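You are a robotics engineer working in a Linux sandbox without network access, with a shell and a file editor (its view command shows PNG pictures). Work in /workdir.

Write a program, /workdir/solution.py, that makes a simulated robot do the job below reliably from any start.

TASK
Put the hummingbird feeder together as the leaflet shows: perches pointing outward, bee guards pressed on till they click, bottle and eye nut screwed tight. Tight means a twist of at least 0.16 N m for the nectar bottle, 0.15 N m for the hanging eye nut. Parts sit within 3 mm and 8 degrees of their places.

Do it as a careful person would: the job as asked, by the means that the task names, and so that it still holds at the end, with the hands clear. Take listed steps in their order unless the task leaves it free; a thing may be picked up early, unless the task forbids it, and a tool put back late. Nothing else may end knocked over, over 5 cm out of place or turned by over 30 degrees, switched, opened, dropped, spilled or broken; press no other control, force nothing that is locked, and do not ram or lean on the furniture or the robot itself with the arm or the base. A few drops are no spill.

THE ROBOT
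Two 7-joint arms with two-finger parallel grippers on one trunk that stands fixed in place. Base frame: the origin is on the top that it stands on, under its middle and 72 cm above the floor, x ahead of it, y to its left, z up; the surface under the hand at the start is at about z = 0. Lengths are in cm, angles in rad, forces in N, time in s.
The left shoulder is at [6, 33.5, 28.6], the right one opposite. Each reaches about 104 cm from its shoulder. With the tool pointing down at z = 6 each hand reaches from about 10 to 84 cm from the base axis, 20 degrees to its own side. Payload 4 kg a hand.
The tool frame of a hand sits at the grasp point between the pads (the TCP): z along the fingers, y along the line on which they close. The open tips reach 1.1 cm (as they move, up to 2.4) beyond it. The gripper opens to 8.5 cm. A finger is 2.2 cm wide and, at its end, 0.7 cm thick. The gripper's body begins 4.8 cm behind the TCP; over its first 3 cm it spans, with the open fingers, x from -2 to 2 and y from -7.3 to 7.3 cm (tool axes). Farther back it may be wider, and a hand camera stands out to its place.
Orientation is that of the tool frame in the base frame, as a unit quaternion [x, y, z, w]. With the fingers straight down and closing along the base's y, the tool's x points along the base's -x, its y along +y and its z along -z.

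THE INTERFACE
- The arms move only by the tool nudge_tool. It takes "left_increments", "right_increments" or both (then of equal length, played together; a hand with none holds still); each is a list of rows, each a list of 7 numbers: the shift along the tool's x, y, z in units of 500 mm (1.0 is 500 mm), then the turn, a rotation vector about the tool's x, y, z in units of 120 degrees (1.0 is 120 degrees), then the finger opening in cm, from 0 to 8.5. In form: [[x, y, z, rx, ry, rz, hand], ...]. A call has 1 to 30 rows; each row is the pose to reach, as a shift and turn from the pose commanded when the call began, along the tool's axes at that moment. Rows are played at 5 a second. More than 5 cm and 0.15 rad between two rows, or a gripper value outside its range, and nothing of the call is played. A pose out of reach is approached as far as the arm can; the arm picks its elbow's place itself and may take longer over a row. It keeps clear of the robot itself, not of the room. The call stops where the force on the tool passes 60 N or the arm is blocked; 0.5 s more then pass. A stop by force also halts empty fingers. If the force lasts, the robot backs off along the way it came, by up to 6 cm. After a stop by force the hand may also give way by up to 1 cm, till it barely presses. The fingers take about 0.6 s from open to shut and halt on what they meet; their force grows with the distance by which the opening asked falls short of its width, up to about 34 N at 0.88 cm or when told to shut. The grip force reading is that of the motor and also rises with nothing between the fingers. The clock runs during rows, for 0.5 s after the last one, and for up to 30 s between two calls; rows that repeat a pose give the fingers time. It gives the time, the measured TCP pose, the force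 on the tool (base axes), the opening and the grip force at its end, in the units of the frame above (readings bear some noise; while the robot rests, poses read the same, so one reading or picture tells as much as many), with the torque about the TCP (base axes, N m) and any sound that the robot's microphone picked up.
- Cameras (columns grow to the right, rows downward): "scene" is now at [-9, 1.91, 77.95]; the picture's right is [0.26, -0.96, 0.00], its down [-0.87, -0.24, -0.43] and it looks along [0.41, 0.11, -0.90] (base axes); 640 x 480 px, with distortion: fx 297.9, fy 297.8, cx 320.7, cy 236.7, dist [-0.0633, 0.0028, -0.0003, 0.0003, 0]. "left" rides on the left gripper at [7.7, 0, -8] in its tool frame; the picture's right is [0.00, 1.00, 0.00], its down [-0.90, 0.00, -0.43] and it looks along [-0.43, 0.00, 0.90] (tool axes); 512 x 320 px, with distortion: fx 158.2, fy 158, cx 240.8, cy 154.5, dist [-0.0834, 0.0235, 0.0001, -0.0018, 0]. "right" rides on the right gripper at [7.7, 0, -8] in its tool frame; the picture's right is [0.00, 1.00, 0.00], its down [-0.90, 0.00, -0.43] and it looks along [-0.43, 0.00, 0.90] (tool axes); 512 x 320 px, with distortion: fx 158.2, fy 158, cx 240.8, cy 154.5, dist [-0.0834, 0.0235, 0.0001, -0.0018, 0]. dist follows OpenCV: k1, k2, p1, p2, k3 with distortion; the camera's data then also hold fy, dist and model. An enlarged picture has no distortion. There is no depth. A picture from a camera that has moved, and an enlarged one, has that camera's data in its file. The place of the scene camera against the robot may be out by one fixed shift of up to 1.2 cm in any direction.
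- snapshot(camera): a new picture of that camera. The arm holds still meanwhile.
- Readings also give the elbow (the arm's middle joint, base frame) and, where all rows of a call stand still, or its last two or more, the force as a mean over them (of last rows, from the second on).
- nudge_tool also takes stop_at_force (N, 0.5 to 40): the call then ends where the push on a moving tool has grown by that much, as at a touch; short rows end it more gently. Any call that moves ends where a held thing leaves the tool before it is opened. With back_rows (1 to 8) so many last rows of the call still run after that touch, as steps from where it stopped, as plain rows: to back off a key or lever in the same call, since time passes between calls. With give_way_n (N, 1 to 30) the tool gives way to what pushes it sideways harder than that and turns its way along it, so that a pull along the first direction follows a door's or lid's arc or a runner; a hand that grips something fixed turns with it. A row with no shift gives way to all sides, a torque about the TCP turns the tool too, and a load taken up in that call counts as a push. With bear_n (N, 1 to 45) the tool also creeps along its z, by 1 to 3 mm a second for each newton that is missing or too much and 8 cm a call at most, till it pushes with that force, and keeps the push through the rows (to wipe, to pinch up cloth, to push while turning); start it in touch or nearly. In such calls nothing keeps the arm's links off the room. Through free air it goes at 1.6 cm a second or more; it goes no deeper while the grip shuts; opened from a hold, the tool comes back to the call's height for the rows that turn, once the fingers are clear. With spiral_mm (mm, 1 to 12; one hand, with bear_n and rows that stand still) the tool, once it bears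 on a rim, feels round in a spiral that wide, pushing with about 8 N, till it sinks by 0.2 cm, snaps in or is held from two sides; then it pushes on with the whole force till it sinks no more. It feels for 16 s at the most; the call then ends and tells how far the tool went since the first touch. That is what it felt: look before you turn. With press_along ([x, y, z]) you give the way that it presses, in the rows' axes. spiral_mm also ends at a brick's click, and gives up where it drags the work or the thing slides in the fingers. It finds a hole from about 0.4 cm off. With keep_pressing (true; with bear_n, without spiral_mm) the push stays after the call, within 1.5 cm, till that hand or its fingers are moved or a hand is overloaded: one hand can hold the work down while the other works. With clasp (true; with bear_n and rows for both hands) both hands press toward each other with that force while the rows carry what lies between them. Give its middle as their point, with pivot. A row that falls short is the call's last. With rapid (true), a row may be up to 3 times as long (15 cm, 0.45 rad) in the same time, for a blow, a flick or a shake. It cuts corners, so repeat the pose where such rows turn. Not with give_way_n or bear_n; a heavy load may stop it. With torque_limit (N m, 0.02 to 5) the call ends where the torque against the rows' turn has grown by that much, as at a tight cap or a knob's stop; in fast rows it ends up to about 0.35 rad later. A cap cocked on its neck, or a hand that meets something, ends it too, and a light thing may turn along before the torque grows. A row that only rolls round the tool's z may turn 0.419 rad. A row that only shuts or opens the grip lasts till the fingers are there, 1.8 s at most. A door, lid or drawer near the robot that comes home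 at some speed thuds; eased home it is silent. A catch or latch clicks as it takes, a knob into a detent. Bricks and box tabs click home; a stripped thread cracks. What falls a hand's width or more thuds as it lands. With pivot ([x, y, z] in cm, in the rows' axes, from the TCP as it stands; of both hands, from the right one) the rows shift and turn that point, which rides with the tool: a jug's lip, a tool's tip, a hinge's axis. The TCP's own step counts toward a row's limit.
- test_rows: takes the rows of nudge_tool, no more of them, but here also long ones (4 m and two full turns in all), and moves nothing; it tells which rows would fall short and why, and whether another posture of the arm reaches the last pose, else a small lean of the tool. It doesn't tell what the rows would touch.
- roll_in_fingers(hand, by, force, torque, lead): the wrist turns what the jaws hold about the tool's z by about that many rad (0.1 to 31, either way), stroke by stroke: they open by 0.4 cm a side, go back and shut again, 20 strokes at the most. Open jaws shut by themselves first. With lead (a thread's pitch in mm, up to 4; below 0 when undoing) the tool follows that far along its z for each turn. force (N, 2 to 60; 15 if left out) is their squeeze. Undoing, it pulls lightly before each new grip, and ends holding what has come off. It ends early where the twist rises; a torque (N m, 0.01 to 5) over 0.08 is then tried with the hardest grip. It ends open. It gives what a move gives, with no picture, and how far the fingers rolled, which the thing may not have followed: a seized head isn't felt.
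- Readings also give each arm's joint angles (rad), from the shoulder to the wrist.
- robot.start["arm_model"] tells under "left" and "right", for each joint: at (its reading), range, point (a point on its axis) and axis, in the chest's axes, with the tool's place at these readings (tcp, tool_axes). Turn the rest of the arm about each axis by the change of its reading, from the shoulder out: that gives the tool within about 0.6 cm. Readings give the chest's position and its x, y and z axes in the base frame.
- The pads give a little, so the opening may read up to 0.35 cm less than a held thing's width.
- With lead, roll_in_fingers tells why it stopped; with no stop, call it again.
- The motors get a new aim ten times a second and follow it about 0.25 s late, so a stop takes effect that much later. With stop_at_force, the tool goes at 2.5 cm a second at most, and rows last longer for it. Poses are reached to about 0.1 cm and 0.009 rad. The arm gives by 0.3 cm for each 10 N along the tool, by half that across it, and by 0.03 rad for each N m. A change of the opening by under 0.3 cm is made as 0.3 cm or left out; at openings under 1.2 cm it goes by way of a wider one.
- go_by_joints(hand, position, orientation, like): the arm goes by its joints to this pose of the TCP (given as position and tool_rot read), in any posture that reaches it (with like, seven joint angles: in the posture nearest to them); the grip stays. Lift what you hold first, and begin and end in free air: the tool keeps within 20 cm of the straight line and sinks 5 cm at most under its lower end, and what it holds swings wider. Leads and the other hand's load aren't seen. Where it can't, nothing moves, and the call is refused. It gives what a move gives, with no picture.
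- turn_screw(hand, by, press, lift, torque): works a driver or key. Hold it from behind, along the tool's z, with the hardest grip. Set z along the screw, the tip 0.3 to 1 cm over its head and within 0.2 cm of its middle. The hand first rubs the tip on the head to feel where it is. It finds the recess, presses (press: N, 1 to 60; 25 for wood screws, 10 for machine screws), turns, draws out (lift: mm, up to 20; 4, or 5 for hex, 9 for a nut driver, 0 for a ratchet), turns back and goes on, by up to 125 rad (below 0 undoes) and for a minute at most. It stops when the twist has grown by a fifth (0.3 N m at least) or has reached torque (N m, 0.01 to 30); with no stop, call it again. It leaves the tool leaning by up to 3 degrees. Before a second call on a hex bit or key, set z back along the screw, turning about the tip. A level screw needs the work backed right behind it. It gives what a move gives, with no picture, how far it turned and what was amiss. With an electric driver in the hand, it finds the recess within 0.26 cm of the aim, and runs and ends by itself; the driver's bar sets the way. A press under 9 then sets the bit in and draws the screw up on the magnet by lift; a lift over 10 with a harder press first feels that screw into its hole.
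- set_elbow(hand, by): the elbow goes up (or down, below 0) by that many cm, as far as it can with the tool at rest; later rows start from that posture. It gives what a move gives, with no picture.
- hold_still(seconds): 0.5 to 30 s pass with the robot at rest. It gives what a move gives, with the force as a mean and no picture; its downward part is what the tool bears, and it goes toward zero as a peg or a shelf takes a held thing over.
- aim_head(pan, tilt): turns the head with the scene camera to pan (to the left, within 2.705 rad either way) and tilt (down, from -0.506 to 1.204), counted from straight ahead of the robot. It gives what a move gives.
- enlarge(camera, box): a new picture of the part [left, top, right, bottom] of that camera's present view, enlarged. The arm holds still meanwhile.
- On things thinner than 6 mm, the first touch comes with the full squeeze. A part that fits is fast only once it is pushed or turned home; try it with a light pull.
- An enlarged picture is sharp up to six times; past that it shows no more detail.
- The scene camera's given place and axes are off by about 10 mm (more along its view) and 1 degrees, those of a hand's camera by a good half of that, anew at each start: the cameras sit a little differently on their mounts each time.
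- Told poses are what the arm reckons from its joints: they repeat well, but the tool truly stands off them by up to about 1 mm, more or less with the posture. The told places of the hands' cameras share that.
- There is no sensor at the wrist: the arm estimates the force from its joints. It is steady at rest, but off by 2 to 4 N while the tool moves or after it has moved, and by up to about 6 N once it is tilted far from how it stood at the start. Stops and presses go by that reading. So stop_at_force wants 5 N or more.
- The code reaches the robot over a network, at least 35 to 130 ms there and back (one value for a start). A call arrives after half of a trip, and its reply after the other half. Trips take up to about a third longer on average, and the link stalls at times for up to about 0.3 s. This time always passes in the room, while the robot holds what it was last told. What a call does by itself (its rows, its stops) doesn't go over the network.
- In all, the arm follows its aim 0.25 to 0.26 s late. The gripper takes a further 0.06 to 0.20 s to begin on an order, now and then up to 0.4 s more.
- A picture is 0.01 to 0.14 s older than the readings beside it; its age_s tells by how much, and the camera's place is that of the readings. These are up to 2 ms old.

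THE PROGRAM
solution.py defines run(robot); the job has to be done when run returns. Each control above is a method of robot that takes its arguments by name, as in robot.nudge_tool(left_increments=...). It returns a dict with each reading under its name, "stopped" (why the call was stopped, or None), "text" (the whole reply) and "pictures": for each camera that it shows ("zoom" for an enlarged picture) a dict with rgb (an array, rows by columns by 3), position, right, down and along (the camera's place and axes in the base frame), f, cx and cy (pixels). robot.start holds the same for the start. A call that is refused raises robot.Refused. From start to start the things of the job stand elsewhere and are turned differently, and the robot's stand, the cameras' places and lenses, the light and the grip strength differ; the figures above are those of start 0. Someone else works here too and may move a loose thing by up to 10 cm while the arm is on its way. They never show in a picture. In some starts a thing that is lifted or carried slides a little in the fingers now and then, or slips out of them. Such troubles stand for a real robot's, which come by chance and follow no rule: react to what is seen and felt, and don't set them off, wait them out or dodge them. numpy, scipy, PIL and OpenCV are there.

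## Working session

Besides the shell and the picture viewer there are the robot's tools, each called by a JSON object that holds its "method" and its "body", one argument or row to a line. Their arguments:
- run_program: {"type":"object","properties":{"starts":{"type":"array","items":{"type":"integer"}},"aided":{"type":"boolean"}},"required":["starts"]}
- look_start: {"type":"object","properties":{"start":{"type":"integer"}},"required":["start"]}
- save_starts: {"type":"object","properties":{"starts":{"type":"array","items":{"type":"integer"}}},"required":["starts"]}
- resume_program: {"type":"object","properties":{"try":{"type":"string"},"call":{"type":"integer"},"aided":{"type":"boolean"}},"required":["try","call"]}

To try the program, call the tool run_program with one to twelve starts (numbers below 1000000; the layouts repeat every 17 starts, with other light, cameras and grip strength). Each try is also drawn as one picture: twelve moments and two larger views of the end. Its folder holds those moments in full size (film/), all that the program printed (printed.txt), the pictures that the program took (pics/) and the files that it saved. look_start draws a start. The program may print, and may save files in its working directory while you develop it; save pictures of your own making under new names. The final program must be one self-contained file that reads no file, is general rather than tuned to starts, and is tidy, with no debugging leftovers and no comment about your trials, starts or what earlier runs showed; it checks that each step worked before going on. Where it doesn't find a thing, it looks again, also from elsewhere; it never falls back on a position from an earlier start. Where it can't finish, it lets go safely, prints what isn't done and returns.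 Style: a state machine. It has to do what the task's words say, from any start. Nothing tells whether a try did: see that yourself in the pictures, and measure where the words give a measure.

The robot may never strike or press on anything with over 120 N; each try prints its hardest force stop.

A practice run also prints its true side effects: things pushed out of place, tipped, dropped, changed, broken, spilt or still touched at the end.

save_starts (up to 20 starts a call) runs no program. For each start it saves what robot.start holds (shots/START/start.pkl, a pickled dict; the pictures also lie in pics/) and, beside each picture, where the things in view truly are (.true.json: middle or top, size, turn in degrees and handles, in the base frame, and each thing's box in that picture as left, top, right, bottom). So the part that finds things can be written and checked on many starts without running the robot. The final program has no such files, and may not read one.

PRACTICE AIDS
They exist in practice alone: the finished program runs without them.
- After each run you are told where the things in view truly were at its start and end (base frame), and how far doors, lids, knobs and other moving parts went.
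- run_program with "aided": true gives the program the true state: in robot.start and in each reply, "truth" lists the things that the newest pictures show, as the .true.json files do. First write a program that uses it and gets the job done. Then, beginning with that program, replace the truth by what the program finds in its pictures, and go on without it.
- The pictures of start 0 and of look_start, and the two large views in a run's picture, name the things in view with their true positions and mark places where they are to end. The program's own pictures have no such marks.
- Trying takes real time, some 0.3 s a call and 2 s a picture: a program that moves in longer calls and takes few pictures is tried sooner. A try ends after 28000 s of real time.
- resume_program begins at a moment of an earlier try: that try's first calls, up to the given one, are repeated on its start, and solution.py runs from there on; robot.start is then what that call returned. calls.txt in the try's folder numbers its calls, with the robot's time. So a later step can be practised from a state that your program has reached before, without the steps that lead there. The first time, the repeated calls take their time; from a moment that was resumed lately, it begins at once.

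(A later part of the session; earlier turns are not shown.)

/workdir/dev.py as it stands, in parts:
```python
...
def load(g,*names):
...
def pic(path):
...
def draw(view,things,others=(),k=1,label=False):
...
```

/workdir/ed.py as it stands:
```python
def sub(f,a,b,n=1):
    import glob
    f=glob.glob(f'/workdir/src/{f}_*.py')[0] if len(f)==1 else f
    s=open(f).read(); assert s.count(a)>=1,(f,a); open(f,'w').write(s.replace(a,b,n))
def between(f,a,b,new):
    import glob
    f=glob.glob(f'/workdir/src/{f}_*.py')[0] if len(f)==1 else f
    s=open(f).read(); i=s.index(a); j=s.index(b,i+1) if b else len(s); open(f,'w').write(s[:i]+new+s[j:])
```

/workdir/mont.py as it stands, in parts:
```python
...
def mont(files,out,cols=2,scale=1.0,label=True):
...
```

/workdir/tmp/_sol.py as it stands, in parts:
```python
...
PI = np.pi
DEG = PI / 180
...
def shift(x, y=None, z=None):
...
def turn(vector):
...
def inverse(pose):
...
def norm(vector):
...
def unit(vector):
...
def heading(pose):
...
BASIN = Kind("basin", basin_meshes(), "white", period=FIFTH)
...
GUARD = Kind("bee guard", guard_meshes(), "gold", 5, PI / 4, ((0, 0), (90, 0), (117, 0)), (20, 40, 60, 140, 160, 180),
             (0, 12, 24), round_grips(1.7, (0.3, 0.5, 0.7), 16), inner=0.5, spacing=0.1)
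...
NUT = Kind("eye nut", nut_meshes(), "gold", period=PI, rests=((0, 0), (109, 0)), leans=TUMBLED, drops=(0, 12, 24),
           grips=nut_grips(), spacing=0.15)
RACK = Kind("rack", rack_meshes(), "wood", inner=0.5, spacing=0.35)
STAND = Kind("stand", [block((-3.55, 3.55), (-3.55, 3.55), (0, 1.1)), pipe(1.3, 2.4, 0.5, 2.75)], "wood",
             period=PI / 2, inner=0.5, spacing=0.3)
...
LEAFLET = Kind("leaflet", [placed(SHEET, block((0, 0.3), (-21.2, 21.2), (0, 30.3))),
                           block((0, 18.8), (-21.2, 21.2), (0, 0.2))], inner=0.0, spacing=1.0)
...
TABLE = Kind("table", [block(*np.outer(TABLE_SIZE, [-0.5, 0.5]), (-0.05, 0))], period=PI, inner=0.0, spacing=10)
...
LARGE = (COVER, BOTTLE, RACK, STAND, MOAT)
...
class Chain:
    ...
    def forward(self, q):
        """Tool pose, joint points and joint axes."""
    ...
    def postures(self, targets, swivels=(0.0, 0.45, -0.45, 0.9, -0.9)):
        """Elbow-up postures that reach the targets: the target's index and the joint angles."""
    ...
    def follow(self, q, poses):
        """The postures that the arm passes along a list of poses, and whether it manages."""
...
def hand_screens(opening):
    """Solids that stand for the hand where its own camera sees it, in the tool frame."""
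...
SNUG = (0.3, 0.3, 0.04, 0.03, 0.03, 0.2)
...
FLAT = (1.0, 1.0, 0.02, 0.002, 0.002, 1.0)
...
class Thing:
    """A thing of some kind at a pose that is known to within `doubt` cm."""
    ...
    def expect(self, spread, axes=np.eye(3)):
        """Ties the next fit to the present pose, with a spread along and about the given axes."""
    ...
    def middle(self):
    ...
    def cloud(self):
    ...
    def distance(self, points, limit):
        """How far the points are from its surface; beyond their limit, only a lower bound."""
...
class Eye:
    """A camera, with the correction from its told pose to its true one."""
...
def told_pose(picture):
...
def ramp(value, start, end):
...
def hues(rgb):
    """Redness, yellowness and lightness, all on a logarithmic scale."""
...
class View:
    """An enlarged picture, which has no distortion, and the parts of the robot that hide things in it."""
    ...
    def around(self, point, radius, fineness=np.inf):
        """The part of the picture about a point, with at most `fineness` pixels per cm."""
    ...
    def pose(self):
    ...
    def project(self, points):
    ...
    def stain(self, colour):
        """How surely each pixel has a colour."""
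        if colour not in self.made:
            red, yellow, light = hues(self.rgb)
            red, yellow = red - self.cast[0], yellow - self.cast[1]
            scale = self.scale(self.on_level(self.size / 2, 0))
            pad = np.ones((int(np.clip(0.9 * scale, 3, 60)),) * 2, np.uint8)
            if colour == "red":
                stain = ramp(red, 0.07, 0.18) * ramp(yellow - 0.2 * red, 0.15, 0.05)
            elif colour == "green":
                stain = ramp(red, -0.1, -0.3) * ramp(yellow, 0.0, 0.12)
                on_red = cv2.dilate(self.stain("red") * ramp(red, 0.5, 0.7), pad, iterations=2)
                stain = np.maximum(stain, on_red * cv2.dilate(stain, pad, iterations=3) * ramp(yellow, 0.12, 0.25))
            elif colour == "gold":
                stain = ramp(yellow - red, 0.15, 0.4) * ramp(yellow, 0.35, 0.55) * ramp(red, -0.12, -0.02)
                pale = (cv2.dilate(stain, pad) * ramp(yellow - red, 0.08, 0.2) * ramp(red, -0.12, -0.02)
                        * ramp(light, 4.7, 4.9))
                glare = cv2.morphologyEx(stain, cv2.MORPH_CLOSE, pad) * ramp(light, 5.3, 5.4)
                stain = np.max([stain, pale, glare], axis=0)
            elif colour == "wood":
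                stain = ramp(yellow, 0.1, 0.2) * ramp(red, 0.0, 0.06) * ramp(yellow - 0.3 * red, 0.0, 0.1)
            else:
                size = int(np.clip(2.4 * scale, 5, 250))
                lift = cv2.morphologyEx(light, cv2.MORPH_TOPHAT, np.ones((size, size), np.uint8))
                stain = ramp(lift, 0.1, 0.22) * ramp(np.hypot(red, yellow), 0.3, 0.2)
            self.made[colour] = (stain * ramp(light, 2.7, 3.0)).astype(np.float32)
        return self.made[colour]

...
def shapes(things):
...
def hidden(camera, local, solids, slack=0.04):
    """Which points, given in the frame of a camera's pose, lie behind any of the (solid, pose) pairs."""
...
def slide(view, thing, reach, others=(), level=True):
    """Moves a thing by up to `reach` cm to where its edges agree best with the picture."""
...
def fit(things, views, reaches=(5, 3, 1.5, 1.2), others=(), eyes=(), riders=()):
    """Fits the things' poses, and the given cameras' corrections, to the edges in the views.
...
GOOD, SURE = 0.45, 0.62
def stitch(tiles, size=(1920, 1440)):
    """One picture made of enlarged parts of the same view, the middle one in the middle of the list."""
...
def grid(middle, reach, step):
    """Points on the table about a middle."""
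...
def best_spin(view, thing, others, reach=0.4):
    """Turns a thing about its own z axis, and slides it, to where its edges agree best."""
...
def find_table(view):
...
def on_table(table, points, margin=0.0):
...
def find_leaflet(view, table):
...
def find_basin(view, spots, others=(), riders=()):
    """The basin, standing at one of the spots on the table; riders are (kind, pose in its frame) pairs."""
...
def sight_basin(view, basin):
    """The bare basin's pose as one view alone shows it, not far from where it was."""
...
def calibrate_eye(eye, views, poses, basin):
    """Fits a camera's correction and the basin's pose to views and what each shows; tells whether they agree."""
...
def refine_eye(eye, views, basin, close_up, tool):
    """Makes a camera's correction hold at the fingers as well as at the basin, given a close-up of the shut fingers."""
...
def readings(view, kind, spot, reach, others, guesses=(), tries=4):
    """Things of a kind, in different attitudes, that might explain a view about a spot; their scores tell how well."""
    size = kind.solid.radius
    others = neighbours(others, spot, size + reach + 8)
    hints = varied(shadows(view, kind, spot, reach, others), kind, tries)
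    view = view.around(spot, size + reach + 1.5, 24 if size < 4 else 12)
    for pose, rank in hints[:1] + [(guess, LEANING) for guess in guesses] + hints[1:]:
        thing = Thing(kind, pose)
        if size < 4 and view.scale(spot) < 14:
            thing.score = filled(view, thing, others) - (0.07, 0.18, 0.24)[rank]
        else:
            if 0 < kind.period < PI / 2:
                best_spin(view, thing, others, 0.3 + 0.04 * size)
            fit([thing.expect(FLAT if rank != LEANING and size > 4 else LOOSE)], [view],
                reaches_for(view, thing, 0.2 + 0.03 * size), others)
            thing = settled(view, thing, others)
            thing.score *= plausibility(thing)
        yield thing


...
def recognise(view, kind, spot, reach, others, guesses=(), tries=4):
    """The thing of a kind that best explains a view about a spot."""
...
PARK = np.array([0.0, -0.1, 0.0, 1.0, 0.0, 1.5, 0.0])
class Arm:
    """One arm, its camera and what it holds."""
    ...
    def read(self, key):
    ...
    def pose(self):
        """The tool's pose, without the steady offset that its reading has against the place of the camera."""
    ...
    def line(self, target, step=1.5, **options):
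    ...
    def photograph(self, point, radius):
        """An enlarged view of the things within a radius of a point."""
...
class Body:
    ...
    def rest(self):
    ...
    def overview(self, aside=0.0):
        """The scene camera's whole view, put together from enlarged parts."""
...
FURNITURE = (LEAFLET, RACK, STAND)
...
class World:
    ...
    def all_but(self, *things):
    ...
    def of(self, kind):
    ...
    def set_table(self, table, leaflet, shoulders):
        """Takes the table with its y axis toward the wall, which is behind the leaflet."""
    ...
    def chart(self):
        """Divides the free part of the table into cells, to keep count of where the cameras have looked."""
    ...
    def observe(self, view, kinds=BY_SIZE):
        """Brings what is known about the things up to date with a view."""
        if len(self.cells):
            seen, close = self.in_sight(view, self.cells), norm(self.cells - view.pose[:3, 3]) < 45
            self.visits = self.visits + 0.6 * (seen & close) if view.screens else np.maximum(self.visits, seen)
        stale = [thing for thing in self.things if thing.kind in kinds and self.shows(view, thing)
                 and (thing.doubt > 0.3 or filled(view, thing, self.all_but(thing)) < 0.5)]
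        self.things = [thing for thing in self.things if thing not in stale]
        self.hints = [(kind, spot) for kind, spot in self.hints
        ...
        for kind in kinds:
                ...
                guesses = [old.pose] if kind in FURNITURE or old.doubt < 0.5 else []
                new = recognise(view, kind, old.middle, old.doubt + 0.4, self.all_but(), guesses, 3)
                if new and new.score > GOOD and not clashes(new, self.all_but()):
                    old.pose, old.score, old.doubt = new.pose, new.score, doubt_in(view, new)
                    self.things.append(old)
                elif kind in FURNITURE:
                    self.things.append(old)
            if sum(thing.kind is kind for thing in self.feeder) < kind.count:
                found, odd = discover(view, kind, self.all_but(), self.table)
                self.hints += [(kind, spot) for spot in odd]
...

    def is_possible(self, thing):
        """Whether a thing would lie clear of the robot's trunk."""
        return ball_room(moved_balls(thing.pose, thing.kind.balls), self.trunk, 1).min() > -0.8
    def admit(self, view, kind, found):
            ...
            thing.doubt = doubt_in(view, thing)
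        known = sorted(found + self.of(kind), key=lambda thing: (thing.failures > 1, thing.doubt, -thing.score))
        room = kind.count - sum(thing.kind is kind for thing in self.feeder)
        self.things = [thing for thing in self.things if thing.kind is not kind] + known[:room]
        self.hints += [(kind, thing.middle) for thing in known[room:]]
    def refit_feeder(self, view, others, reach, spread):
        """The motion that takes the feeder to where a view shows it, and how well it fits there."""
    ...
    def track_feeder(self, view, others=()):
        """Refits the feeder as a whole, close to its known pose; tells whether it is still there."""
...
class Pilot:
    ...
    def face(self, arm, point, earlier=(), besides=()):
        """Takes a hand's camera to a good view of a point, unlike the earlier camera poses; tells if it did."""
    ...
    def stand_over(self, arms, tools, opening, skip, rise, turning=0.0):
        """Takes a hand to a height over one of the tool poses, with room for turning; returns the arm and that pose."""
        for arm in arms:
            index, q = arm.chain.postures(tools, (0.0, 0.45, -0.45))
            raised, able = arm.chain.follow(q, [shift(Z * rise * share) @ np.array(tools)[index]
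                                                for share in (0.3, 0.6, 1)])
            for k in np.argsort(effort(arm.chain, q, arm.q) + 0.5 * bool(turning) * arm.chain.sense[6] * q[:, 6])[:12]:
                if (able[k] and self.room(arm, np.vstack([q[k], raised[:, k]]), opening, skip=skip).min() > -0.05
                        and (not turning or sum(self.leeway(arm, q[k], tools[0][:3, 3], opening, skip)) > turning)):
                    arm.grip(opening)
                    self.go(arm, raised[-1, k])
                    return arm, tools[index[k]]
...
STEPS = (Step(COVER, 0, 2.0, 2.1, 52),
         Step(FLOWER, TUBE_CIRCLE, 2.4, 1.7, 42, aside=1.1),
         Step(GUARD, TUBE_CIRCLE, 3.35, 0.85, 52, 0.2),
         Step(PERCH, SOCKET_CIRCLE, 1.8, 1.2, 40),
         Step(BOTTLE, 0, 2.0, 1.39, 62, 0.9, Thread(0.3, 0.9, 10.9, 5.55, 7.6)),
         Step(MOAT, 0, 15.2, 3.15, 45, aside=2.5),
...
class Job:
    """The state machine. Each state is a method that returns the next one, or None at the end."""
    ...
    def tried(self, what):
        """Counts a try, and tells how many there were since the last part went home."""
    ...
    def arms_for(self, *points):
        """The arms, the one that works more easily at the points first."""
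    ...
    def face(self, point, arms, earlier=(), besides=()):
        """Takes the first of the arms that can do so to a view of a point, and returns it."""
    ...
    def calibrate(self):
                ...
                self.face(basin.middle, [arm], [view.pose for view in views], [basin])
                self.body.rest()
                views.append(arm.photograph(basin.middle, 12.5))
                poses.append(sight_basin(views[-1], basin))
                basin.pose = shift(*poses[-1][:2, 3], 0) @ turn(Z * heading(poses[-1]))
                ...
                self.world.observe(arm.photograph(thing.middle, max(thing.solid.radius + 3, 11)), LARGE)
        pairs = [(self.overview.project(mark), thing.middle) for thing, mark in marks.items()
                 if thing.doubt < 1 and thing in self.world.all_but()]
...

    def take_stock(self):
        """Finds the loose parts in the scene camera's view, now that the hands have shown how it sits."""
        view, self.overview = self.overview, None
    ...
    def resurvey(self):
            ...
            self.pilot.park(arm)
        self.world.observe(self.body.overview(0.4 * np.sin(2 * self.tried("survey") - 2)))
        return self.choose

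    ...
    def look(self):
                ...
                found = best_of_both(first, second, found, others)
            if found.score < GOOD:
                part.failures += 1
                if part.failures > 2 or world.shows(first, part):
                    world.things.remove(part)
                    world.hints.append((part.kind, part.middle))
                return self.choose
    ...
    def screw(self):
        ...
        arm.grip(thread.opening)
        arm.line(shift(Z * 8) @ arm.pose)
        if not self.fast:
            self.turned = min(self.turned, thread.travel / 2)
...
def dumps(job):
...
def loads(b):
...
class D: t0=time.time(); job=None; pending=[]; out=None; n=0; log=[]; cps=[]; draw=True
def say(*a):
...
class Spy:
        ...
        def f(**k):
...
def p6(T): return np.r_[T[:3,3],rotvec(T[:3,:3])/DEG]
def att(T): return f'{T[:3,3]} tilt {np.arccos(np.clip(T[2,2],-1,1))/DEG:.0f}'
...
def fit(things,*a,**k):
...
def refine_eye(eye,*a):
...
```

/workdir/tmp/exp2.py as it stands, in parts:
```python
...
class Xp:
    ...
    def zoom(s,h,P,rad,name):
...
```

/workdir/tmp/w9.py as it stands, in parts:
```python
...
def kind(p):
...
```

```bash
cd /workdir && cat > tmp/wood.py <<'E'
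exec(open('off.py').read())
import os
class R: pass
part=int(sys.argv[1]); out={}
dirs=sorted(glob.glob('runs/01[6-9]_start*'))
for d in dirs[part::2]:
    s=int(d.split('start')[1])
    fs=sorted(glob.glob(d+'/pics/*zoom.png'),key=lambda f:int(f.split('/')[-1].split('_')[0]))[:9]
    ps=[pic(f) for f in fs]
    if len(ps)<9 or any(p['position'][2]<60 for p in ps): continue
    r=R(); r.start=pickle.load(open(f'shots/{s%17}/start.pkl','rb'))
    job=Job(r); body=job.body; world=job.world
    balls=np.vstack([body.trunk,*(a.balls(PARK) for a in body.arms)])
    view=View(stitch(ps),body.eye,balls=balls)
    c=f'tmp/ov_{os.path.basename(d)}.pkl'
    if os.path.exists(c): T,Lf,B=pickle.load(open(c,'rb')); table,leaflet,basin=Thing(TABLE,T),Thing(LEAFLET,Lf),Thing(BASIN,B)
    else:
        table=find_table(view); leaflet=find_leaflet(view,table); spots = grid(table.middle, 76, 0.7)
        basin = find_basin(view, spots[on_table(table, spots, 6)], [leaflet]); pickle.dump((table.pose,leaflet.pose,basin.pose),open(c,'wb'))
    world.feeder=[basin]; world.set_table(table,leaflet,[a.chain.shoulder for a in body.arms])
    world.observe(view,LARGE)
    st=view.around(table.middle,999,4).stain('wood')
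    print(d[5:],s%17,[(t.kind.name,t.middle[:2].round().tolist(),round(float(t.score),2)) for t in world.things if t.kind in (RACK,STAND)],'hints',[p[:2].round().tolist() for k,p in world.hints if k is RACK],flush=True)
E
(OMP_NUM_THREADS=1 python tmp/wood.py 0 > tmp/w0.txt &  OMP_NUM_THREADS=1 python tmp/wood.py 1 > tmp/w1.txt; wait); sort -k2 -n tmp/w0.txt tmp/w1.txt
```

```text
017_start68 0 [('stand', [35.0, -15.0], 0.77)] hints [[35.0, -15.0], [22.0, 39.0], [24.0, 59.0]]
018_start85 0 [('stand', [34.0, -16.0], 0.79)] hints [[34.0, -16.0], [20.0, 39.0], [22.0, 58.0]]
016_start69 1 [('stand', [37.0, -18.0], 0.53)] hints [[22.0, 37.0], [37.0, -18.0], [23.0, 58.0], [6.0, -23.0]]
017_start86 1 [('stand', [36.0, -15.0], 0.8)] hints [[22.0, 38.0], [36.0, -15.0], [24.0, 59.0], [6.0, -20.0]]
019_start103 1 [('stand', [35.0, -15.0], 0.79)] hints [[22.0, 42.0], [35.0, -15.0], [23.0, 62.0], [5.0, -19.0]]
017_start70 2 [('stand', [34.0, -15.0], 0.63)] hints [[34.0, -15.0], [21.0, 38.0], [22.0, 58.0]]
018_start87 2 [('rack', [24.0, 45.0], 0.71), ('stand', [38.0, -17.0], 0.75)] hints [[38.0, -17.0]]
016_start71 3 [('rack', [80.0, 21.0], 0.62), ('stand', [20.0, 0.0], 0.85)] hints [[20.0, 0.0]]
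017_start88 3 [('rack', [81.0, 20.0], 0.72), ('stand', [20.0, -1.0], 0.87)] hints [[20.0, -1.0], [60.0, 4.0]]
019_start105 3 [('stand', [19.0, -2.0], 0.75)] hints [[18.0, -2.0], [70.0, 18.0], [89.0, 21.0]]
016_start72 4 [('rack', [77.0, 11.0], 0.68), ('stand', [22.0, 5.0], 0.85)] hints [[22.0, 5.0], [60.0, -5.0]]
018_start89 4 [('rack', [75.0, 8.0], 0.63), ('stand', [20.0, 3.0], 0.88)] hints [[19.0, 2.0]]
019_start20013 4 [('stand', [21.0, 5.0], 0.75)] hints [[21.0, 4.0], [75.0, 11.0]]
017_start73 5 [('rack', [23.0, 7.0], 0.54), ('stand', [36.0, -58.0], 0.57)] hints [[36.0, -58.0], [52.0, -35.0]]
018_start90 5 [('rack', [24.0, 6.0], 0.76), ('stand', [36.0, -57.0], 0.87)] hints [[36.0, -56.0], [53.0, -34.0]]
019_start107 5 [('rack', [22.0, 6.0], 0.8), ('stand', [36.0, -56.0], 0.87)] hints [[35.0, -56.0], [51.0, -34.0]]
016_start74 6 [('rack', [24.0, 47.0], 0.63), ('stand', [34.0, -16.0], 0.79)] hints [[34.0, -16.0]]
018_start91 6 [('rack', [27.0, 45.0], 0.52), ('stand', [37.0, -17.0], 0.69)] hints [[37.0, -17.0]]
016_start75 7 [('rack', [51.0, 48.0], 0.62), ('stand', [14.0, -8.0], 0.89)] hints [[14.0, -8.0], [20.0, 17.0]]
018_start92 7 [('rack', [51.0, 49.0], 0.65), ('stand', [14.0, -7.0], 0.8)] hints [[14.0, -6.0], [20.0, 18.0]]
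019_start170007 7 [('rack', [52.0, 46.0], 0.7), ('stand', [15.0, -9.0], 0.87)] hints [[15.0, -9.0], [21.0, 16.0]]
016_start76 8 [] hints [[17.0, -1.0], [80.0, 20.0], [27.0, 21.0]]
018_start93 8 [('rack', [86.0, 18.0], 0.63), ('stand', [19.0, -2.0], 0.84)] hints [[19.0, -2.0], [29.0, 20.0]]
019_start333038 8 [('rack', [83.0, 21.0], 0.59), ('stand', [19.0, 0.0], 0.83)] hints [[19.0, 0.0], [76.0, 21.0], [28.0, 22.0]]
016_start77 9 [('rack', [84.0, 26.0], 0.59), ('stand', [19.0, 2.0], 0.86)] hints [[19.0, 2.0], [24.0, 33.0]]
018_start94 9 [('rack', [82.0, 21.0], 0.67), ('stand', [18.0, -2.0], 0.86)] hints [[18.0, -2.0], [24.0, 29.0]]
019_start555552 9 [('rack', [83.0, 23.0], 0.53), ('stand', [19.0, -2.0], 0.85)] hints [[19.0, -2.0], [24.0, 29.0]]
017_start78 10 [('rack', [23.0, 7.0], 0.52), ('stand', [35.0, -57.0], 0.85)] hints [[35.0, -57.0], [0.0, -60.0]]
018_start95 10 [('rack', [23.0, 7.0], 0.75), ('stand', [36.0, -55.0], 0.84)] hints [[36.0, -55.0], [3.0, -59.0]]
017_start79 11 [('rack', [84.0, 21.0], 0.5), ('stand', [19.0, -1.0], 0.77)] hints [[19.0, -1.0], [66.0, 19.0]]
019_start96 11 [('rack', [85.0, 23.0], 0.58), ('stand', [21.0, -1.0], 0.56)] hints [[21.0, -2.0]]
016_start63 12 [] hints [[18.0, -1.0], [70.0, 13.0], [93.0, 13.0], [40.0, -21.0]]
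017_start80 12 [('rack', [83.0, 12.0], 0.63), ('stand', [19.0, -1.0], 0.61)] hints [[18.0, -1.0], [41.0, -23.0]]
019_start97 12 [('rack', [82.0, 12.0], 0.63), ('stand', [19.0, -1.0], 0.85)] hints [[19.0, -1.0], [40.0, -21.0]]
016_start64 13 [('rack', [19.0, -13.0], 0.59), ('stand', [82.0, -0.0], 0.71)] hints [[83.0, -0.0], [3.0, -13.0]]
017_start81 13 [('rack', [18.0, -13.0], 0.72), ('stand', [78.0, 0.0], 0.57)] hints [[78.0, 0.0]]
018_start98 13 [('rack', [19.0, -13.0], 0.75), ('stand', [81.0, -1.0], 0.87)] hints [[82.0, -1.0], [54.0, -8.0]]
019_start115 13 [('rack', [22.0, -11.0], 0.67), ('stand', [87.0, 3.0], 0.71)] hints [[88.0, 3.0], [59.0, -5.0]]
016_start65 14 [('rack', [22.0, 17.0], 0.64), ('stand', [36.0, -46.0], 0.82)] hints [[36.0, -46.0], [28.0, -68.0]]
017_start82 14 [('rack', [22.0, 16.0], 0.75), ('stand', [34.0, -47.0], 0.86)] hints [[34.0, -47.0], [26.0, -69.0]]
018_start99 14 [('rack', [24.0, 15.0], 0.61), ('stand', [38.0, -46.0], 0.85)] hints [[38.0, -46.0]]
019_start116 14 [('rack', [24.0, 15.0], 0.5), ('stand', [39.0, -50.0], 0.53)] hints [[38.0, -50.0], [30.0, -73.0]]
016_start66 15 [('rack', [24.0, 45.0], 0.57), ('stand', [36.0, -21.0], 0.66)] hints [[36.0, -21.0]]
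017_start83 15 [('rack', [23.0, 44.0], 0.81), ('stand', [36.0, -20.0], 0.76)] hints [[35.0, -20.0]]
018_start100 15 [('rack', [23.0, 44.0], 0.79), ('stand', [35.0, -20.0], 0.77)] hints [[36.0, -20.0], [23.0, 36.0]]
016_start67 16 [('stand', [20.0, -2.0], 0.71)] hints [[19.0, -3.0], [84.0, 12.0]]
017_start84 16 [('rack', [81.0, 11.0], 0.59), ('stand', [18.0, -1.0], 0.72)] hints [[17.0, -1.0]]
019_start101 16 [('rack', [82.0, 14.0], 0.56), ('stand', [19.0, 1.0], 0.78)] hints [[19.0, 1.0]]
```

```bash
cd /workdir && cat > tmp/wood2.py <<'E'
exec(open('off.py').read())
fs=sorted(glob.glob('runs/019_start20013/pics/*zoom.png'),key=lambda f:int(f.split('/')[-1].split('_')[0]))
v=View(stitch([pic(f) for f in fs[:9]]),Eye()); print(v.cast)
red,yel,light=hues(v.rgb); red-=v.cast[0]; yel-=v.cast[1]
for name,pts in (('rack',[(x,y,1.1) for x in (64,71,84) for y in (8.5,9.5,11,12.5)]),('table',[(70,25,0),(95,0,0),(45,-15,0),(70,0,0)]),('basin',[(53,-10,.3),(50,-2,.3)]),('stand',[(19.5,3,1.1),(23.5,7,1.1)])):
    for p in pts:
        x,y=np.rint(v.project(np.array(p,float))).astype(int); print(name,v.rgb[y,x].round(),round(float(red[y,x]),2),round(float(yel[y,x]),2))
print(NUT.solid.high,NUT.solid.low)
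E
OMP_NUM_THREADS=1 python tmp/wood2.py
```

```text
(np.float32(0.073194504), np.float32(0.15174627))
rack [255. 225. 148.] 0.05 0.25
rack [255. 254. 182.] -0.07 0.17
rack [253. 231. 152.] 0.02 0.25
rack [254. 225. 148.] 0.04 0.25
rack [255. 242. 165.] -0.02 0.22
rack [255. 220. 140.] 0.07 0.28
rack [255. 230. 151.] 0.03 0.25
rack [255. 219. 138.] 0.07 0.29
rack [255. 231. 147.] 0.02 0.28
rack [255. 244. 163.] -0.03 0.24
rack [255. 216. 132.] 0.09 0.32
rack [254. 228. 147.] 0.03 0.27
table [235. 217. 182.] 0.0 0.02
table [246. 227. 191.] 0.01 0.02
table [235. 215. 181.] 0.01 0.02
table [250. 230. 193.] 0.01 0.02
basin [253. 252. 242.] -0.07 -0.11
basin [255. 255. 245.] -0.07 -0.11
stand [239. 179. 112.] 0.21 0.29
stand [255. 234. 157.] 0.01 0.23
[1.18 1.43 4.03] [-1.18 -1.43  0.  ]
```

```bash
cd /workdir && cp -r src tmp/src_019 && cat > tmp/e20.py <<'E'
exec(open('ed.py').read())
sub('e','''                stain = ramp(yellow, 0.1, 0.2) * ramp(red, 0.0, 0.06) * ramp(yellow - 0.3 * red, 0.0, 0.1)
''','''                warm = np.maximum(ramp(red, 0.0, 0.06), ramp(self.rgb[..., 0], 243, 251))
                stain = warm * ramp(yellow, 0.1, 0.2) * ramp(yellow - 0.3 * red, 0.0, 0.1)
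''')
sub('h','''                new = recognise(view, kind, old.middle, old.doubt + 0.4, self.all_but(), guesses, 3)
''','''                reach = 8.0 if kind in FURNITURE else old.doubt + 0.4
                new = recognise(view, kind, old.middle, reach, self.all_but(), guesses, 3)
''')
sub('h','''                elif kind in FURNITURE:
                    self.things.append(old)
''','''                elif kind in FURNITURE:
                    old.score *= 0.7
                    self.things.append(old)
''')
sub('h','''        known = sorted(found + self.of(kind), key=lambda thing: (thing.failures > 1, thing.doubt, -thing.score))
''','''        known = sorted(found + self.of(kind),
                       key=lambda thing: (thing.failures > 1, kind in FURNITURE or thing.doubt, -thing.score))
''')
sub('h','''    def is_possible(self, thing):
''','''    def refute(self, view, part):
        """Forgets the things that would hide a part if a view plainly shows it all the same; tells if it did."""
        local = view.local(part.cloud[::9])
        screens = [thing for thing in self.things if thing is not part and thing.kind is not LEAFLET
                   and hidden(view.pose, local, shapes([thing])).mean() > 0.3]
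        plain = screens and recognise(view, part.kind, part.middle, 0.5, self.all_but(part, *screens), [part.pose])
        if not plain or plain.score < SURE:
            return False
        self.things = [thing for thing in self.things if thing not in screens]
        return True

    def is_possible(self, thing):
''')
sub('j','''        pairs = [(self.overview.project(mark)''','''        self.seek_furniture()
        pairs = [(self.overview.project(mark)''')
sub('j','''    def take_stock(self):
''','''    def seek_furniture(self):
        """While the rack or the stand is missing, looks from close by at the wood that nothing accounts for."""
        world = self.world
        for _ in range(3):
            spots = [spot for kind, spot in world.hints if kind in FURNITURE and not world.of(kind)
                     and all(thing.distance(spot[None], 3.0)[0] > 2 for thing in world.all_but())]
            if not spots:
                return
            spot = spots[0]
            world.hints = [hint for hint in world.hints if hint[1] is not spot]
            arm = next((arm for arm in self.arms_for(spot) if self.pilot.face(arm, spot)), None)
            if arm:
                self.body.rest()
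                world.observe(arm.photograph(spot, 24), (RACK, STAND))

    def take_stock(self):
''')
sub('j','''        self.world.observe(self.body.overview(0.4 * np.sin(2 * self.tried("survey") - 2)))
''','''        for thing in self.world.of(RACK) + self.world.of(STAND):
            thing.doubt = max(thing.doubt, 0.5)
        self.world.observe(self.body.overview(0.4 * np.sin(2 * self.tried("survey") - 2)))
        self.seek_furniture()
''')
sub('j','''            if found.score < GOOD:
                part.failures += 1
''','''            if found.score < GOOD:
                if world.refute(first, part):
                    return self.resurvey
                part.failures += 1
''')
sub('i','''        """Takes a hand to a height over one of the tool poses, with room for turning; returns the arm and that pose."""
        for arm in arms:
            index, q = arm.chain.postures(tools, (0.0, 0.45, -0.45))
            raised, able = arm.chain.follow(q, [shift(Z * rise * share) @ np.array(tools)[index]
                                                for share in (0.3, 0.6, 1)])
''','''        """Takes a hand to a height over one of the tool poses, with room for turning; returns the arm and that pose.

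        At the end of its reach the hand stands a little nearer to its shoulder.
        """
        for slant, arm in itertools.product((0.0, 0.25, 0.5), arms):
            index, q = arm.chain.postures(tools, (0.0, 0.45, -0.45))
            way_up = rise * (Z + slant * unit((arm.chain.shoulder - tools[0][:3, 3]) * (1, 1, 0)))
            raised, able = arm.chain.follow(q, [shift(way_up * share) @ np.array(tools)[index]
                                                for share in (0.3, 0.6, 1)])
''')
sub('j','''        self.body.rest()
        if self.tried("stand") % 3''','''        self.body.rest()
        way_up = (arm.pose - tool)[:3, 3]
        if self.tried("stand") % 3''')
sub('j','''        arm.line(shift(Z * 8) @ arm.pose)
        if not self.fast:''','''        arm.line(shift(way_up) @ arm.pose)
        if not self.fast:''')
E
python tmp/e20.py && (OMP_NUM_THREADS=1 python tmp/wood.py 0 > tmp/w0.txt &  OMP_NUM_THREADS=1 python tmp/wood.py 1 > tmp/w1.txt; wait); sort -k2 -n tmp/w0.txt tmp/w1.txt | sed "s/\.0//g; s/'//g"
```

```text
017_start68 0 [(stand, [35, -15], 0.77)] hints [[35, -15], [22, 39], [24, 59]]
018_start85 0 [(stand, [34, -16], 0.79)] hints [[34, -16], [20, 39], [22, 58]]
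016_start69 1 [(stand, [37, -18], 0.53)] hints [[22, 37], [37, -18], [23, 58], [6, -23]]
017_start86 1 [(stand, [36, -15], 0.8)] hints [[22, 38], [36, -15], [24, 59], [6, -20]]
019_start103 1 [(stand, [35, -15], 0.79)] hints [[22, 42], [35, -15], [23, 62], [5, -19]]
017_start70 2 [(stand, [34, -15], 0.63)] hints [[34, -15], [21, 38], [22, 58]]
018_start87 2 [(rack, [24, 45], 0.71), (stand, [38, -17], 0.75)] hints [[38, -17]]
016_start71 3 [(rack, [80, 21], 0.62), (stand, [20, 0], 0.85)] hints [[20, 0]]
017_start88 3 [(rack, [81, 20], 0.72), (stand, [20, -1], 0.87)] hints [[20, -1], [60, 4]]
019_start105 3 [(stand, [19, -2], 0.75)] hints [[18, -2], [70, 18], [89, 21]]
016_start72 4 [(rack, [77, 11], 0.68), (stand, [22, 5], 0.85)] hints [[22, 5], [60, -5]]
018_start89 4 [(rack, [75, 8], 0.63), (stand, [20, 3], 0.88)] hints [[19, 2]]
019_start20013 4 [(rack, [74, 10], 0.57), (stand, [21, 5], 0.77)] hints [[22, 5]]
017_start73 5 [(rack, [23, 7], 0.54), (stand, [36, -58], 0.57)] hints [[36, -58], [52, -35]]
018_start90 5 [(rack, [24, 6], 0.76), (stand, [36, -57], 0.87)] hints [[36, -56], [53, -34]]
019_start107 5 [(rack, [22, 6], 0.8), (stand, [36, -56], 0.87)] hints [[35, -56], [51, -34]]
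016_start74 6 [(rack, [24, 47], 0.63), (stand, [34, -16], 0.79)] hints [[34, -16]]
018_start91 6 [(rack, [27, 45], 0.52), (stand, [37, -17], 0.69)] hints [[37, -17]]
016_start75 7 [(rack, [51, 48], 0.62), (stand, [14, -8], 0.89)] hints [[14, -8], [20, 17]]
018_start92 7 [(rack, [51, 49], 0.65), (stand, [14, -7], 0.8)] hints [[14, -6], [20, 18]]
019_start170007 7 [(rack, [52, 46], 0.7), (stand, [15, -9], 0.87)] hints [[15, -9], [21, 16]]
016_start76 8 [(rack, [80, 20], 0.61), (stand, [18, -0], 0.74)] hints [[18, -1], [27, 21]]
018_start93 8 [(rack, [86, 18], 0.63), (stand, [19, -2], 0.84)] hints [[19, -2], [29, 20]]
019_start333038 8 [(rack, [83, 21], 0.59), (stand, [19, 0], 0.83)] hints [[19, 0], [76, 21], [28, 22]]
016_start77 9 [(rack, [84, 26], 0.59), (stand, [19, 2], 0.86)] hints [[19, 2], [24, 33]]
018_start94 9 [(rack, [82, 21], 0.67), (stand, [18, -2], 0.86)] hints [[18, -2], [24, 29]]
019_start555552 9 [(rack, [83, 23], 0.53), (stand, [19, -2], 0.85)] hints [[19, -2], [24, 29]]
017_start78 10 [(rack, [23, 7], 0.52), (stand, [35, -57], 0.85)] hints [[35, -57], [0, -60]]
018_start95 10 [(rack, [23, 7], 0.75), (stand, [36, -55], 0.84)] hints [[36, -55], [3, -59]]
017_start79 11 [(rack, [84, 21], 0.5), (stand, [19, -1], 0.77)] hints [[19, -1], [66, 19]]
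019_start96 11 [(rack, [85, 23], 0.61), (stand, [21, -1], 0.68)] hints [[21, -2]]
016_start63 12 [(rack, [82, 12], 0.67), (stand, [19, -1], 0.77)] hints [[19, -1], [40, -21]]
017_start80 12 [(rack, [83, 12], 0.63), (stand, [19, -1], 0.61)] hints [[18, -1], [41, -23]]
019_start97 12 [(rack, [82, 12], 0.63), (stand, [19, -1], 0.85)] hints [[19, -1], [40, -21]]
016_start64 13 [(rack, [19, -13], 0.59), (stand, [82, -0], 0.71)] hints [[83, -0], [3, -13]]
017_start81 13 [(rack, [18, -13], 0.72), (stand, [78, 0], 0.57)] hints [[78, 0]]
018_start98 13 [(rack, [19, -13], 0.75), (stand, [81, -1], 0.87)] hints [[82, -1], [54, -8]]
019_start115 13 [(rack, [22, -11], 0.67), (stand, [87, 3], 0.71)] hints [[88, 3], [59, -5]]
016_start65 14 [(rack, [22, 17], 0.64), (stand, [36, -46], 0.82)] hints [[36, -46], [28, -68]]
017_start82 14 [(rack, [22, 16], 0.75), (stand, [34, -47], 0.86)] hints [[34, -47], [26, -69]]
018_start99 14 [(rack, [24, 15], 0.61), (stand, [38, -46], 0.85)] hints [[38, -46]]
019_start116 14 [(rack, [24, 15], 0.5), (stand, [39, -50], 0.53)] hints [[38, -50], [30, -73]]
016_start66 15 [(rack, [24, 45], 0.57), (stand, [36, -21], 0.66)] hints [[36, -21]]
017_start83 15 [(rack, [23, 44], 0.81), (stand, [36, -20], 0.76)] hints [[35, -20]]
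018_start100 15 [(rack, [23, 44], 0.79), (stand, [35, -20], 0.77)] hints [[36, -20], [23, 36]]
016_start67 16 [(rack, [83, 11], 0.61), (stand, [20, -2], 0.78)] hints [[20, -2]]
017_start84 16 [(rack, [81, 11], 0.59), (stand, [18, -1], 0.72)] hints [[17, -1]]
019_start101 16 [(rack, [82, 14], 0.56), (stand, [19, 1], 0.78)] hints [[19, 1]]
```

```bash
cd /workdir && cat > tmp/t20013f.py <<'E'
exec(open('off.py').read())
class R: pass
fs=sorted(glob.glob('runs/019_start20013/pics/*zoom.png'),key=lambda f:int(f.split('/')[-1].split('_')[0]))
job=loads(pickle.load(open('tmp/j20013.pkl','rb'))); body=job.body; world=job.world; L,Rr=body.arms
def V(k,arm,w=8.5):
    p=pic(fs[k]); tool=told_pose(p)@inverse(arm.mount)
    return View(p,arm.eye,[(s,tool) for s in hand_screens(w)],body.trunk)
def show(tag): print(tag,[(t.kind.name[-6:],t.middle[:2].round(1).tolist(),round(float(t.score),2),t.doubt) for t in world.things if t.kind in (RACK,STAND) or norm(t.middle-(54,12,1))<5])
for k in (22,23,28,35,43,67,68,92,128): world.observe(V(k,Rr)); show(k)
# now force the wrong belief
world.things=[t for t in world.things if t.kind not in (RACK,STAND)]
world.things+=[Thing(RACK,shift(67.9,10.8,0)@turn(Z*2*DEG),.15),Thing(STAND,shift(87.4,12.1,0),.15)]
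for t in world.things[-2:]: t.score=.6
part=min(world.of(GUARD),key=lambda t:norm(t.middle-(54,12,1)))
t=time.time(); print(world.refute(V(129,Rr),part),time.time()-t); show('refuted')
for thing in world.of(RACK)+world.of(STAND): thing.doubt=max(thing.doubt,.5)
balls=np.vstack([body.trunk,*(a.balls(PARK) for a in body.arms)])
world.observe(View(stitch([pic(f) for f in fs[150:159]]),body.eye,balls=balls)); show('resurvey')
# wrong belief, resurvey only
world.things=[t for t in world.things if t.kind not in (RACK,STAND)]
world.things+=[Thing(RACK,shift(67.9,10.8,0)@turn(Z*2*DEG),.5),Thing(STAND,shift(87.4,12.1,0),.5)]
for t in world.things[-2:]: t.score=.6
world.observe(View(stitch([pic(f) for f in fs[150:159]]),body.eye,balls=balls)); show('resurvey only')
E
cat > tmp/t101b.py <<'E'
exec(open('off.py').read())
class R: pass
fs=sorted(glob.glob('runs/019_start101/pics/*zoom.png'),key=lambda f:int(f.split('/')[-1].split('_')[0]))
job=loads(pickle.load(open('tmp/j101.pkl','rb'))); body=job.body; world=job.world; pilot=job.pilot; L,Rr=body.arms
def V(k,arm,w=8.5):
    p=pic(fs[k]); tool=told_pose(p)@inverse(arm.mount)
    return View(p,arm.eye,[(s,tool) for s in hand_screens(w)],body.trunk)
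basin=Thing(BASIN,shift(63.5,-2.5,0)@turn(Z*-79*DEG))
for arm,ks in ((L,(9,10,11,12)),(Rr,(14,15,16,17))):
    views,poses=[],[]
    for k in ks:
        views.append(V(k,arm)); poses.append(sight_basin(views[-1],basin)); basin.pose=shift(*poses[-1][:2,3],0)@turn(Z*heading(poses[-1]))
    print(calibrate_eye(arm.eye,views,poses,basin),p6(arm.eye.fix),basin.middle)
    cu=V(ks[-1]+1,arm,0.0); refine_eye(arm.eye,views,basin,cu,cu.told@inverse(arm.mount))
for k in range(len(fs)-4,len(fs)):
    d=json.load(open(fs[k][:-4]+'.json')); print(k,np.round(d['position']),d['f'])
part=world.feeder[-1]; ims=[]
for arm in (L,Rr):
    w=loads(dumps(job)).world; print(arm.name,w.refit_feeder(V(len(fs)-2,arm,3.0),[],0.6,FLAT)[1:])
print(world.track_feeder(V(len(fs)-2,Rr,3.0)),world.basin.middle)
v=V(len(fs)-1,Rr,3.0); p0=part.pose
best_spin(v,part,world.all_but(part),0.3); fit([part.expect(SNUG)],[v],(4,2,1.2),world.all_but(part)); print(part.score,att(part.pose),heading(part.pose))
part.pose=p0@turn(Z*heading(inverse(p0)@part.pose))
mont([draw(V(len(fs)-2,Rr,3.0),world.feeder),draw(v,[part])],'tmp/a.png',2)
job.todo=job.todo[-1:]; job.part=part; job.turned=4.5; job.ready=True; job.fast=False; job.overview=None; world.chart()
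b=dumps(job); open('tmp/res101.py','w').write(f'RESUME=(937,"verify",{base64.b64encode(zlib.compress(b))!r})\n')
Arm.grip=lambda s,o:None
def go(arm,q): print('go',arm.name,arm.chain.forward(q)[0][:3,3],q)
pilot.go=go
thread=STEPS[-1].thread
for dx in (0,1,2):
    tools=[shift(dx,0,0)@part.pose@twin@thread.grasp for twin in part.kind.twins]
    try: t=time.time(); pilot.stand_over([Rr,L],tools,thread.opening,world.feeder,8,PI+.3); print(time.time()-t)
    except Trouble as e: print(dx,e)
E
(OMP_NUM_THREADS=1 python tmp/t20013f.py > tmp/w0.txt 2>&1 &  OMP_NUM_THREADS=1 python tmp/t101b.py > tmp/w1.txt 2>&1; wait); cat tmp/w0.txt tmp/w1.txt
```

```text
22 [('stand', [20.8, 5.3], 0.83, 0.9), (' guard', [54.1, 11.9], 0.74, 0.9)]
23 [('stand', [20.8, 5.3], 0.83, 0.9), (' guard', [54.1, 11.9], 0.74, 0.9)]
28 [('stand', [20.8, 5.3], 0.83, 0.9), (' guard', [54.1, 11.9], 0.74, 0.9)]
35 [('stand', [20.8, 5.3], 0.83, 0.9), (' guard', [54.3, 11.8], 0.72, 0.15)]
43 [('stand', [20.8, 5.3], 0.83, 0.9), (' guard', [54.3, 11.8], 0.72, 0.15)]
67 [('rack', [74.5, 11.3], 0.59, 0.15), ('stand', [20.8, 5.3], 0.83, 0.9), (' guard', [54.3, 11.8], 0.72, 0.15)]
68 [('rack', [74.5, 11.3], 0.59, 0.15), ('stand', [20.8, 5.3], 0.83, 0.9), (' guard', [54.3, 11.8], 0.72, 0.15)]
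92 [('rack', [74.5, 11.3], 0.59, 0.15), ('stand', [20.8, 5.3], 0.83, 0.9), (' guard', [53.4, 12.4], 0.63, 0.15)]
128 [('rack', [74.5, 11.3], 0.59, 0.15), ('stand', [20.8, 5.3], 0.83, 0.9), (' guard', [54.3, 11.8], 0.64, 0.15)]
True 0.28827428817749023
refuted [(' guard', [54.3, 11.8], 0.64, 0.15), ('stand', [87.4, 12.1], 0.6, 0.15)]
resurvey [('rack', [76.2, 11.2], 0.66, 0.9), ('stand', [20.8, 5.3], 0.83, 0.9), (' guard', [54.3, 11.8], 0.64, 0.15)]
resurvey only [('rack', [68.5, 10.9], 0.56, 0.9), ('stand', [20.8, 5.3], 0.83, 0.9), (' guard', [54.3, 11.8], 0.64, 0.15)]
True [-0.44  0.6   0.81 -0.52  0.19  0.1 ] [63.75 -2.7   2.06]
   refine_eye [-0.44  0.6   0.81 -0.52  0.19  0.1 ] -> [-0.44  0.55  0.81 -0.64  0.17  0.11]
True [-0.3   0.06 -0.85  0.03 -0.29 -0.02] [63.91 -2.52  2.04]
   refine_eye [-0.3   0.06 -0.85  0.03 -0.29 -0.02] -> [-0.3  -0.08 -0.82 -0.22 -0.28 -0.01]
279 [60. -8. 35.] 467.0
280 [60. -8. 35.] 698.2
281 [60. -8. 35.] 467.0
282 [60. -8. 35.] 698.2
left (0.33261191690024233, np.float64(0.17856067926753985))
right (0.48247945997060815, np.float64(0.6392659571779947))
   0 track_feeder True [-0.03  0.04 -0.    0.09 -0.   -0.28] s [0.48 0.64]
True [64.69 -2.09  2.04]
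0.8256490125529752 [64.76 -1.5  18.23] tilt 1 -0.7344961846059235
go right [63.01 -2.45 30.35] [ 0.49  0.96  0.    0.34 -0.    1.84  0.35]
0.5283818244934082
go right [64.01 -2.44 30.35] [ 0.48  1.04  0.    0.17 -0.    1.94  0.35]
0.4267916679382324
go right [63.23 -3.36 30.35] [ 0.47  0.94 -0.01  0.37  0.    1.83  0.36]
0.4842226505279541
```

View /workdir/tmp/a.png

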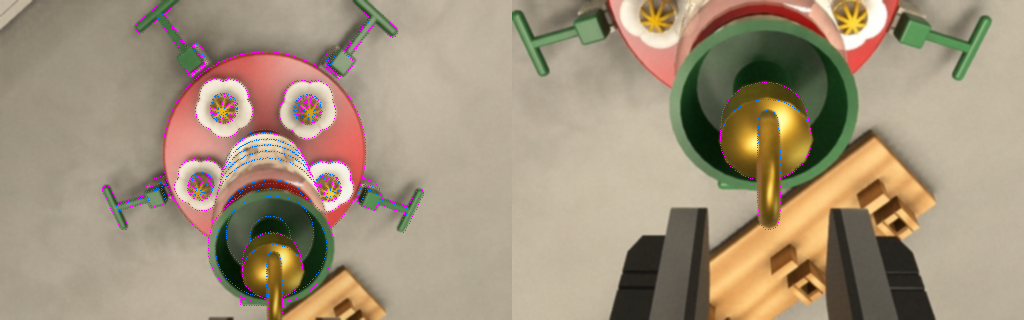

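```bash
cd /workdir && python - <<'E'
exec(open('ed.py').read())
sub('f','''                best_spin(view, thing, others, 0.3 + 0.04 * size)
''','''                best_spin(view, thing, others, 0.3 + 0.04 * size)
            elif kind is RACK:
                slide(view, thing, 1.5, others)
''')
E
(OMP_NUM_THREADS=1 python tmp/wood.py 0 > tmp/w0.txt; OMP_NUM_THREADS=1 python tmp/t20013f.py | tail -3 ) &  OMP_NUM_THREADS=1 python tmp/wood.py 1 > tmp/w1.txt; wait; sort -k2 -n tmp/w0.txt tmp/w1.txt | sed "s/\.0//g; s/'//g; s/(stand.*//" | paste - - ; sed -n 895,938p runs/019_start101/calls.txt | paste - - - -
```

```text
refuted [(' guard', [54.3, 11.8], 0.64, 0.15), ('stand', [87.4, 12.1], 0.6, 0.15)]
resurvey [('rack', [75.2, 11.2], 0.77, 0.9), ('stand', [20.8, 5.3], 0.83, 0.9), (' guard', [54.3, 11.8], 0.64, 0.15)]
resurvey only [('rack', [75.2, 11.2], 0.77, 0.9), ('stand', [20.8, 5.3], 0.83, 0.9), (' guard', [54.3, 11.8], 0.64, 0.15)]
017_start68 0 [	018_start85 0 [
016_start69 1 [	017_start86 1 [
019_start103 1 [	017_start70 2 [
018_start87 2 [(rack, [24, 45], 0.71), 	016_start71 3 [(rack, [81, 21], 0.75), 
017_start88 3 [(rack, [81, 20], 0.72), 	019_start105 3 [(rack, [78, 20], 0.65), 
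016_start72 4 [(rack, [77, 11], 0.73), 	018_start89 4 [(rack, [73, 8], 0.69), 
019_start20013 4 [(rack, [75, 10], 0.66), 	017_start73 5 [(rack, [23, 6], 0.55), 
018_start90 5 [(rack, [24, 6], 0.76), 	019_start107 5 [(rack, [22, 6], 0.8), 
016_start74 6 [(rack, [24, 46], 0.85), 	018_start91 6 [(rack, [26, 45], 0.63), 
016_start75 7 [(rack, [50, 47], 0.77), 	018_start92 7 [(rack, [51, 49], 0.74), 
019_start170007 7 [(rack, [52, 46], 0.7), 	016_start76 8 [(rack, [81, 20], 0.62), 
018_start93 8 [(rack, [85, 18], 0.66), 	019_start333038 8 [(rack, [83, 21], 0.6), 
016_start77 9 [(rack, [83, 26], 0.73), 	018_start94 9 [(rack, [82, 21], 0.67), 
019_start555552 9 [(rack, [82, 22], 0.68), 	017_start78 10 [(rack, [23, 7], 0.53), 
018_start95 10 [(rack, [23, 7], 0.75), 	017_start79 11 [(rack, [81, 21], 0.72), 
019_start96 11 [(rack, [85, 23], 0.61), 	016_start63 12 [(rack, [82, 12], 0.67), 
017_start80 12 [(rack, [84, 12], 0.63), 	019_start97 12 [(rack, [81, 12], 0.77), 
016_start64 13 [(rack, [18, -13], 0.68), 	017_start81 13 [(rack, [18, -13], 0.72), 
018_start98 13 [(rack, [19, -13], 0.75), 	019_start115 13 [(rack, [23, -11], 0.73), 
016_start65 14 [(rack, [22, 17], 0.64), 	017_start82 14 [(rack, [22, 16], 0.75), 
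018_start99 14 [(rack, [24, 16], 0.74), 	019_start116 14 [(rack, [24, 15], 0.47), 
016_start66 15 [(rack, [24, 45], 0.57), 	017_start83 15 [(rack, [23, 44], 0.81), 
018_start100 15 [(rack, [23, 44], 0.79), 	016_start67 16 [(rack, [83, 11], 0.68), 
017_start84 16 [(rack, [80, 11], 0.65), 	019_start101 16 [(rack, [81, 14], 0.61), 
895 1709.5 s enlarge	896 1712.2 s nudge_tool	897 1714.8 s nudge_tool	898 1715.9 s hold_still
899 1716.1 s enlarge	900 1717.9 s nudge_tool	901 1720.4 s nudge_tool	902 1722.0 s nudge_tool
903 1726.1 s nudge_tool	904 1730.3 s nudge_tool	905 1731.1 s nudge_tool	906 1732.8 s nudge_tool
907 1734.4 s nudge_tool	908 1735.5 s hold_still	909 1735.6 s enlarge	910 1737.3 s enlarge
911 1738.6 s hold_still	912 1738.8 s enlarge	913 1740.2 s enlarge	914 1741.5 s hold_still
915 1741.6 s enlarge	916 1742.9 s enlarge	917 1744.2 s hold_still	918 1744.4 s enlarge
919 1745.8 s enlarge	920 1747.1 s hold_still	921 1747.2 s enlarge	922 1748.8 s enlarge
923 1750.1 s hold_still	924 1750.2 s enlarge	925 1751.9 s enlarge	926 1753.2 s hold_still
927 1753.3 s enlarge	928 1754.7 s enlarge	929 1756.0 s hold_still	930 1756.2 s enlarge
931 1757.3 s enlarge	932 1758.7 s hold_still	933 1758.8 s enlarge	934 1760.1 s enlarge
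935 1761.3 s hold_still	936 1761.5 s enlarge	937 1762.9 s enlarge	938 1764.2 s hold_still
```

```bash
cd /workdir && cat > tmp/x20.py <<'E'
_RES=RESUME; _run=run
def run(robot):
    global RESUME
    RESUME=_RES if robot.start['time']>100 else None
    if not RESUME:
        def stop(j,name):
            if name=='choose': say([(t.kind.name,t.middle,t.score,t.doubt) for t in j.world.things if t.kind in FURNITURE]); return True
        D.stop=stop
    _run(robot)
E
python build.py tmp/res101.py tmp/x20.py
```

```text
3181 lines
```

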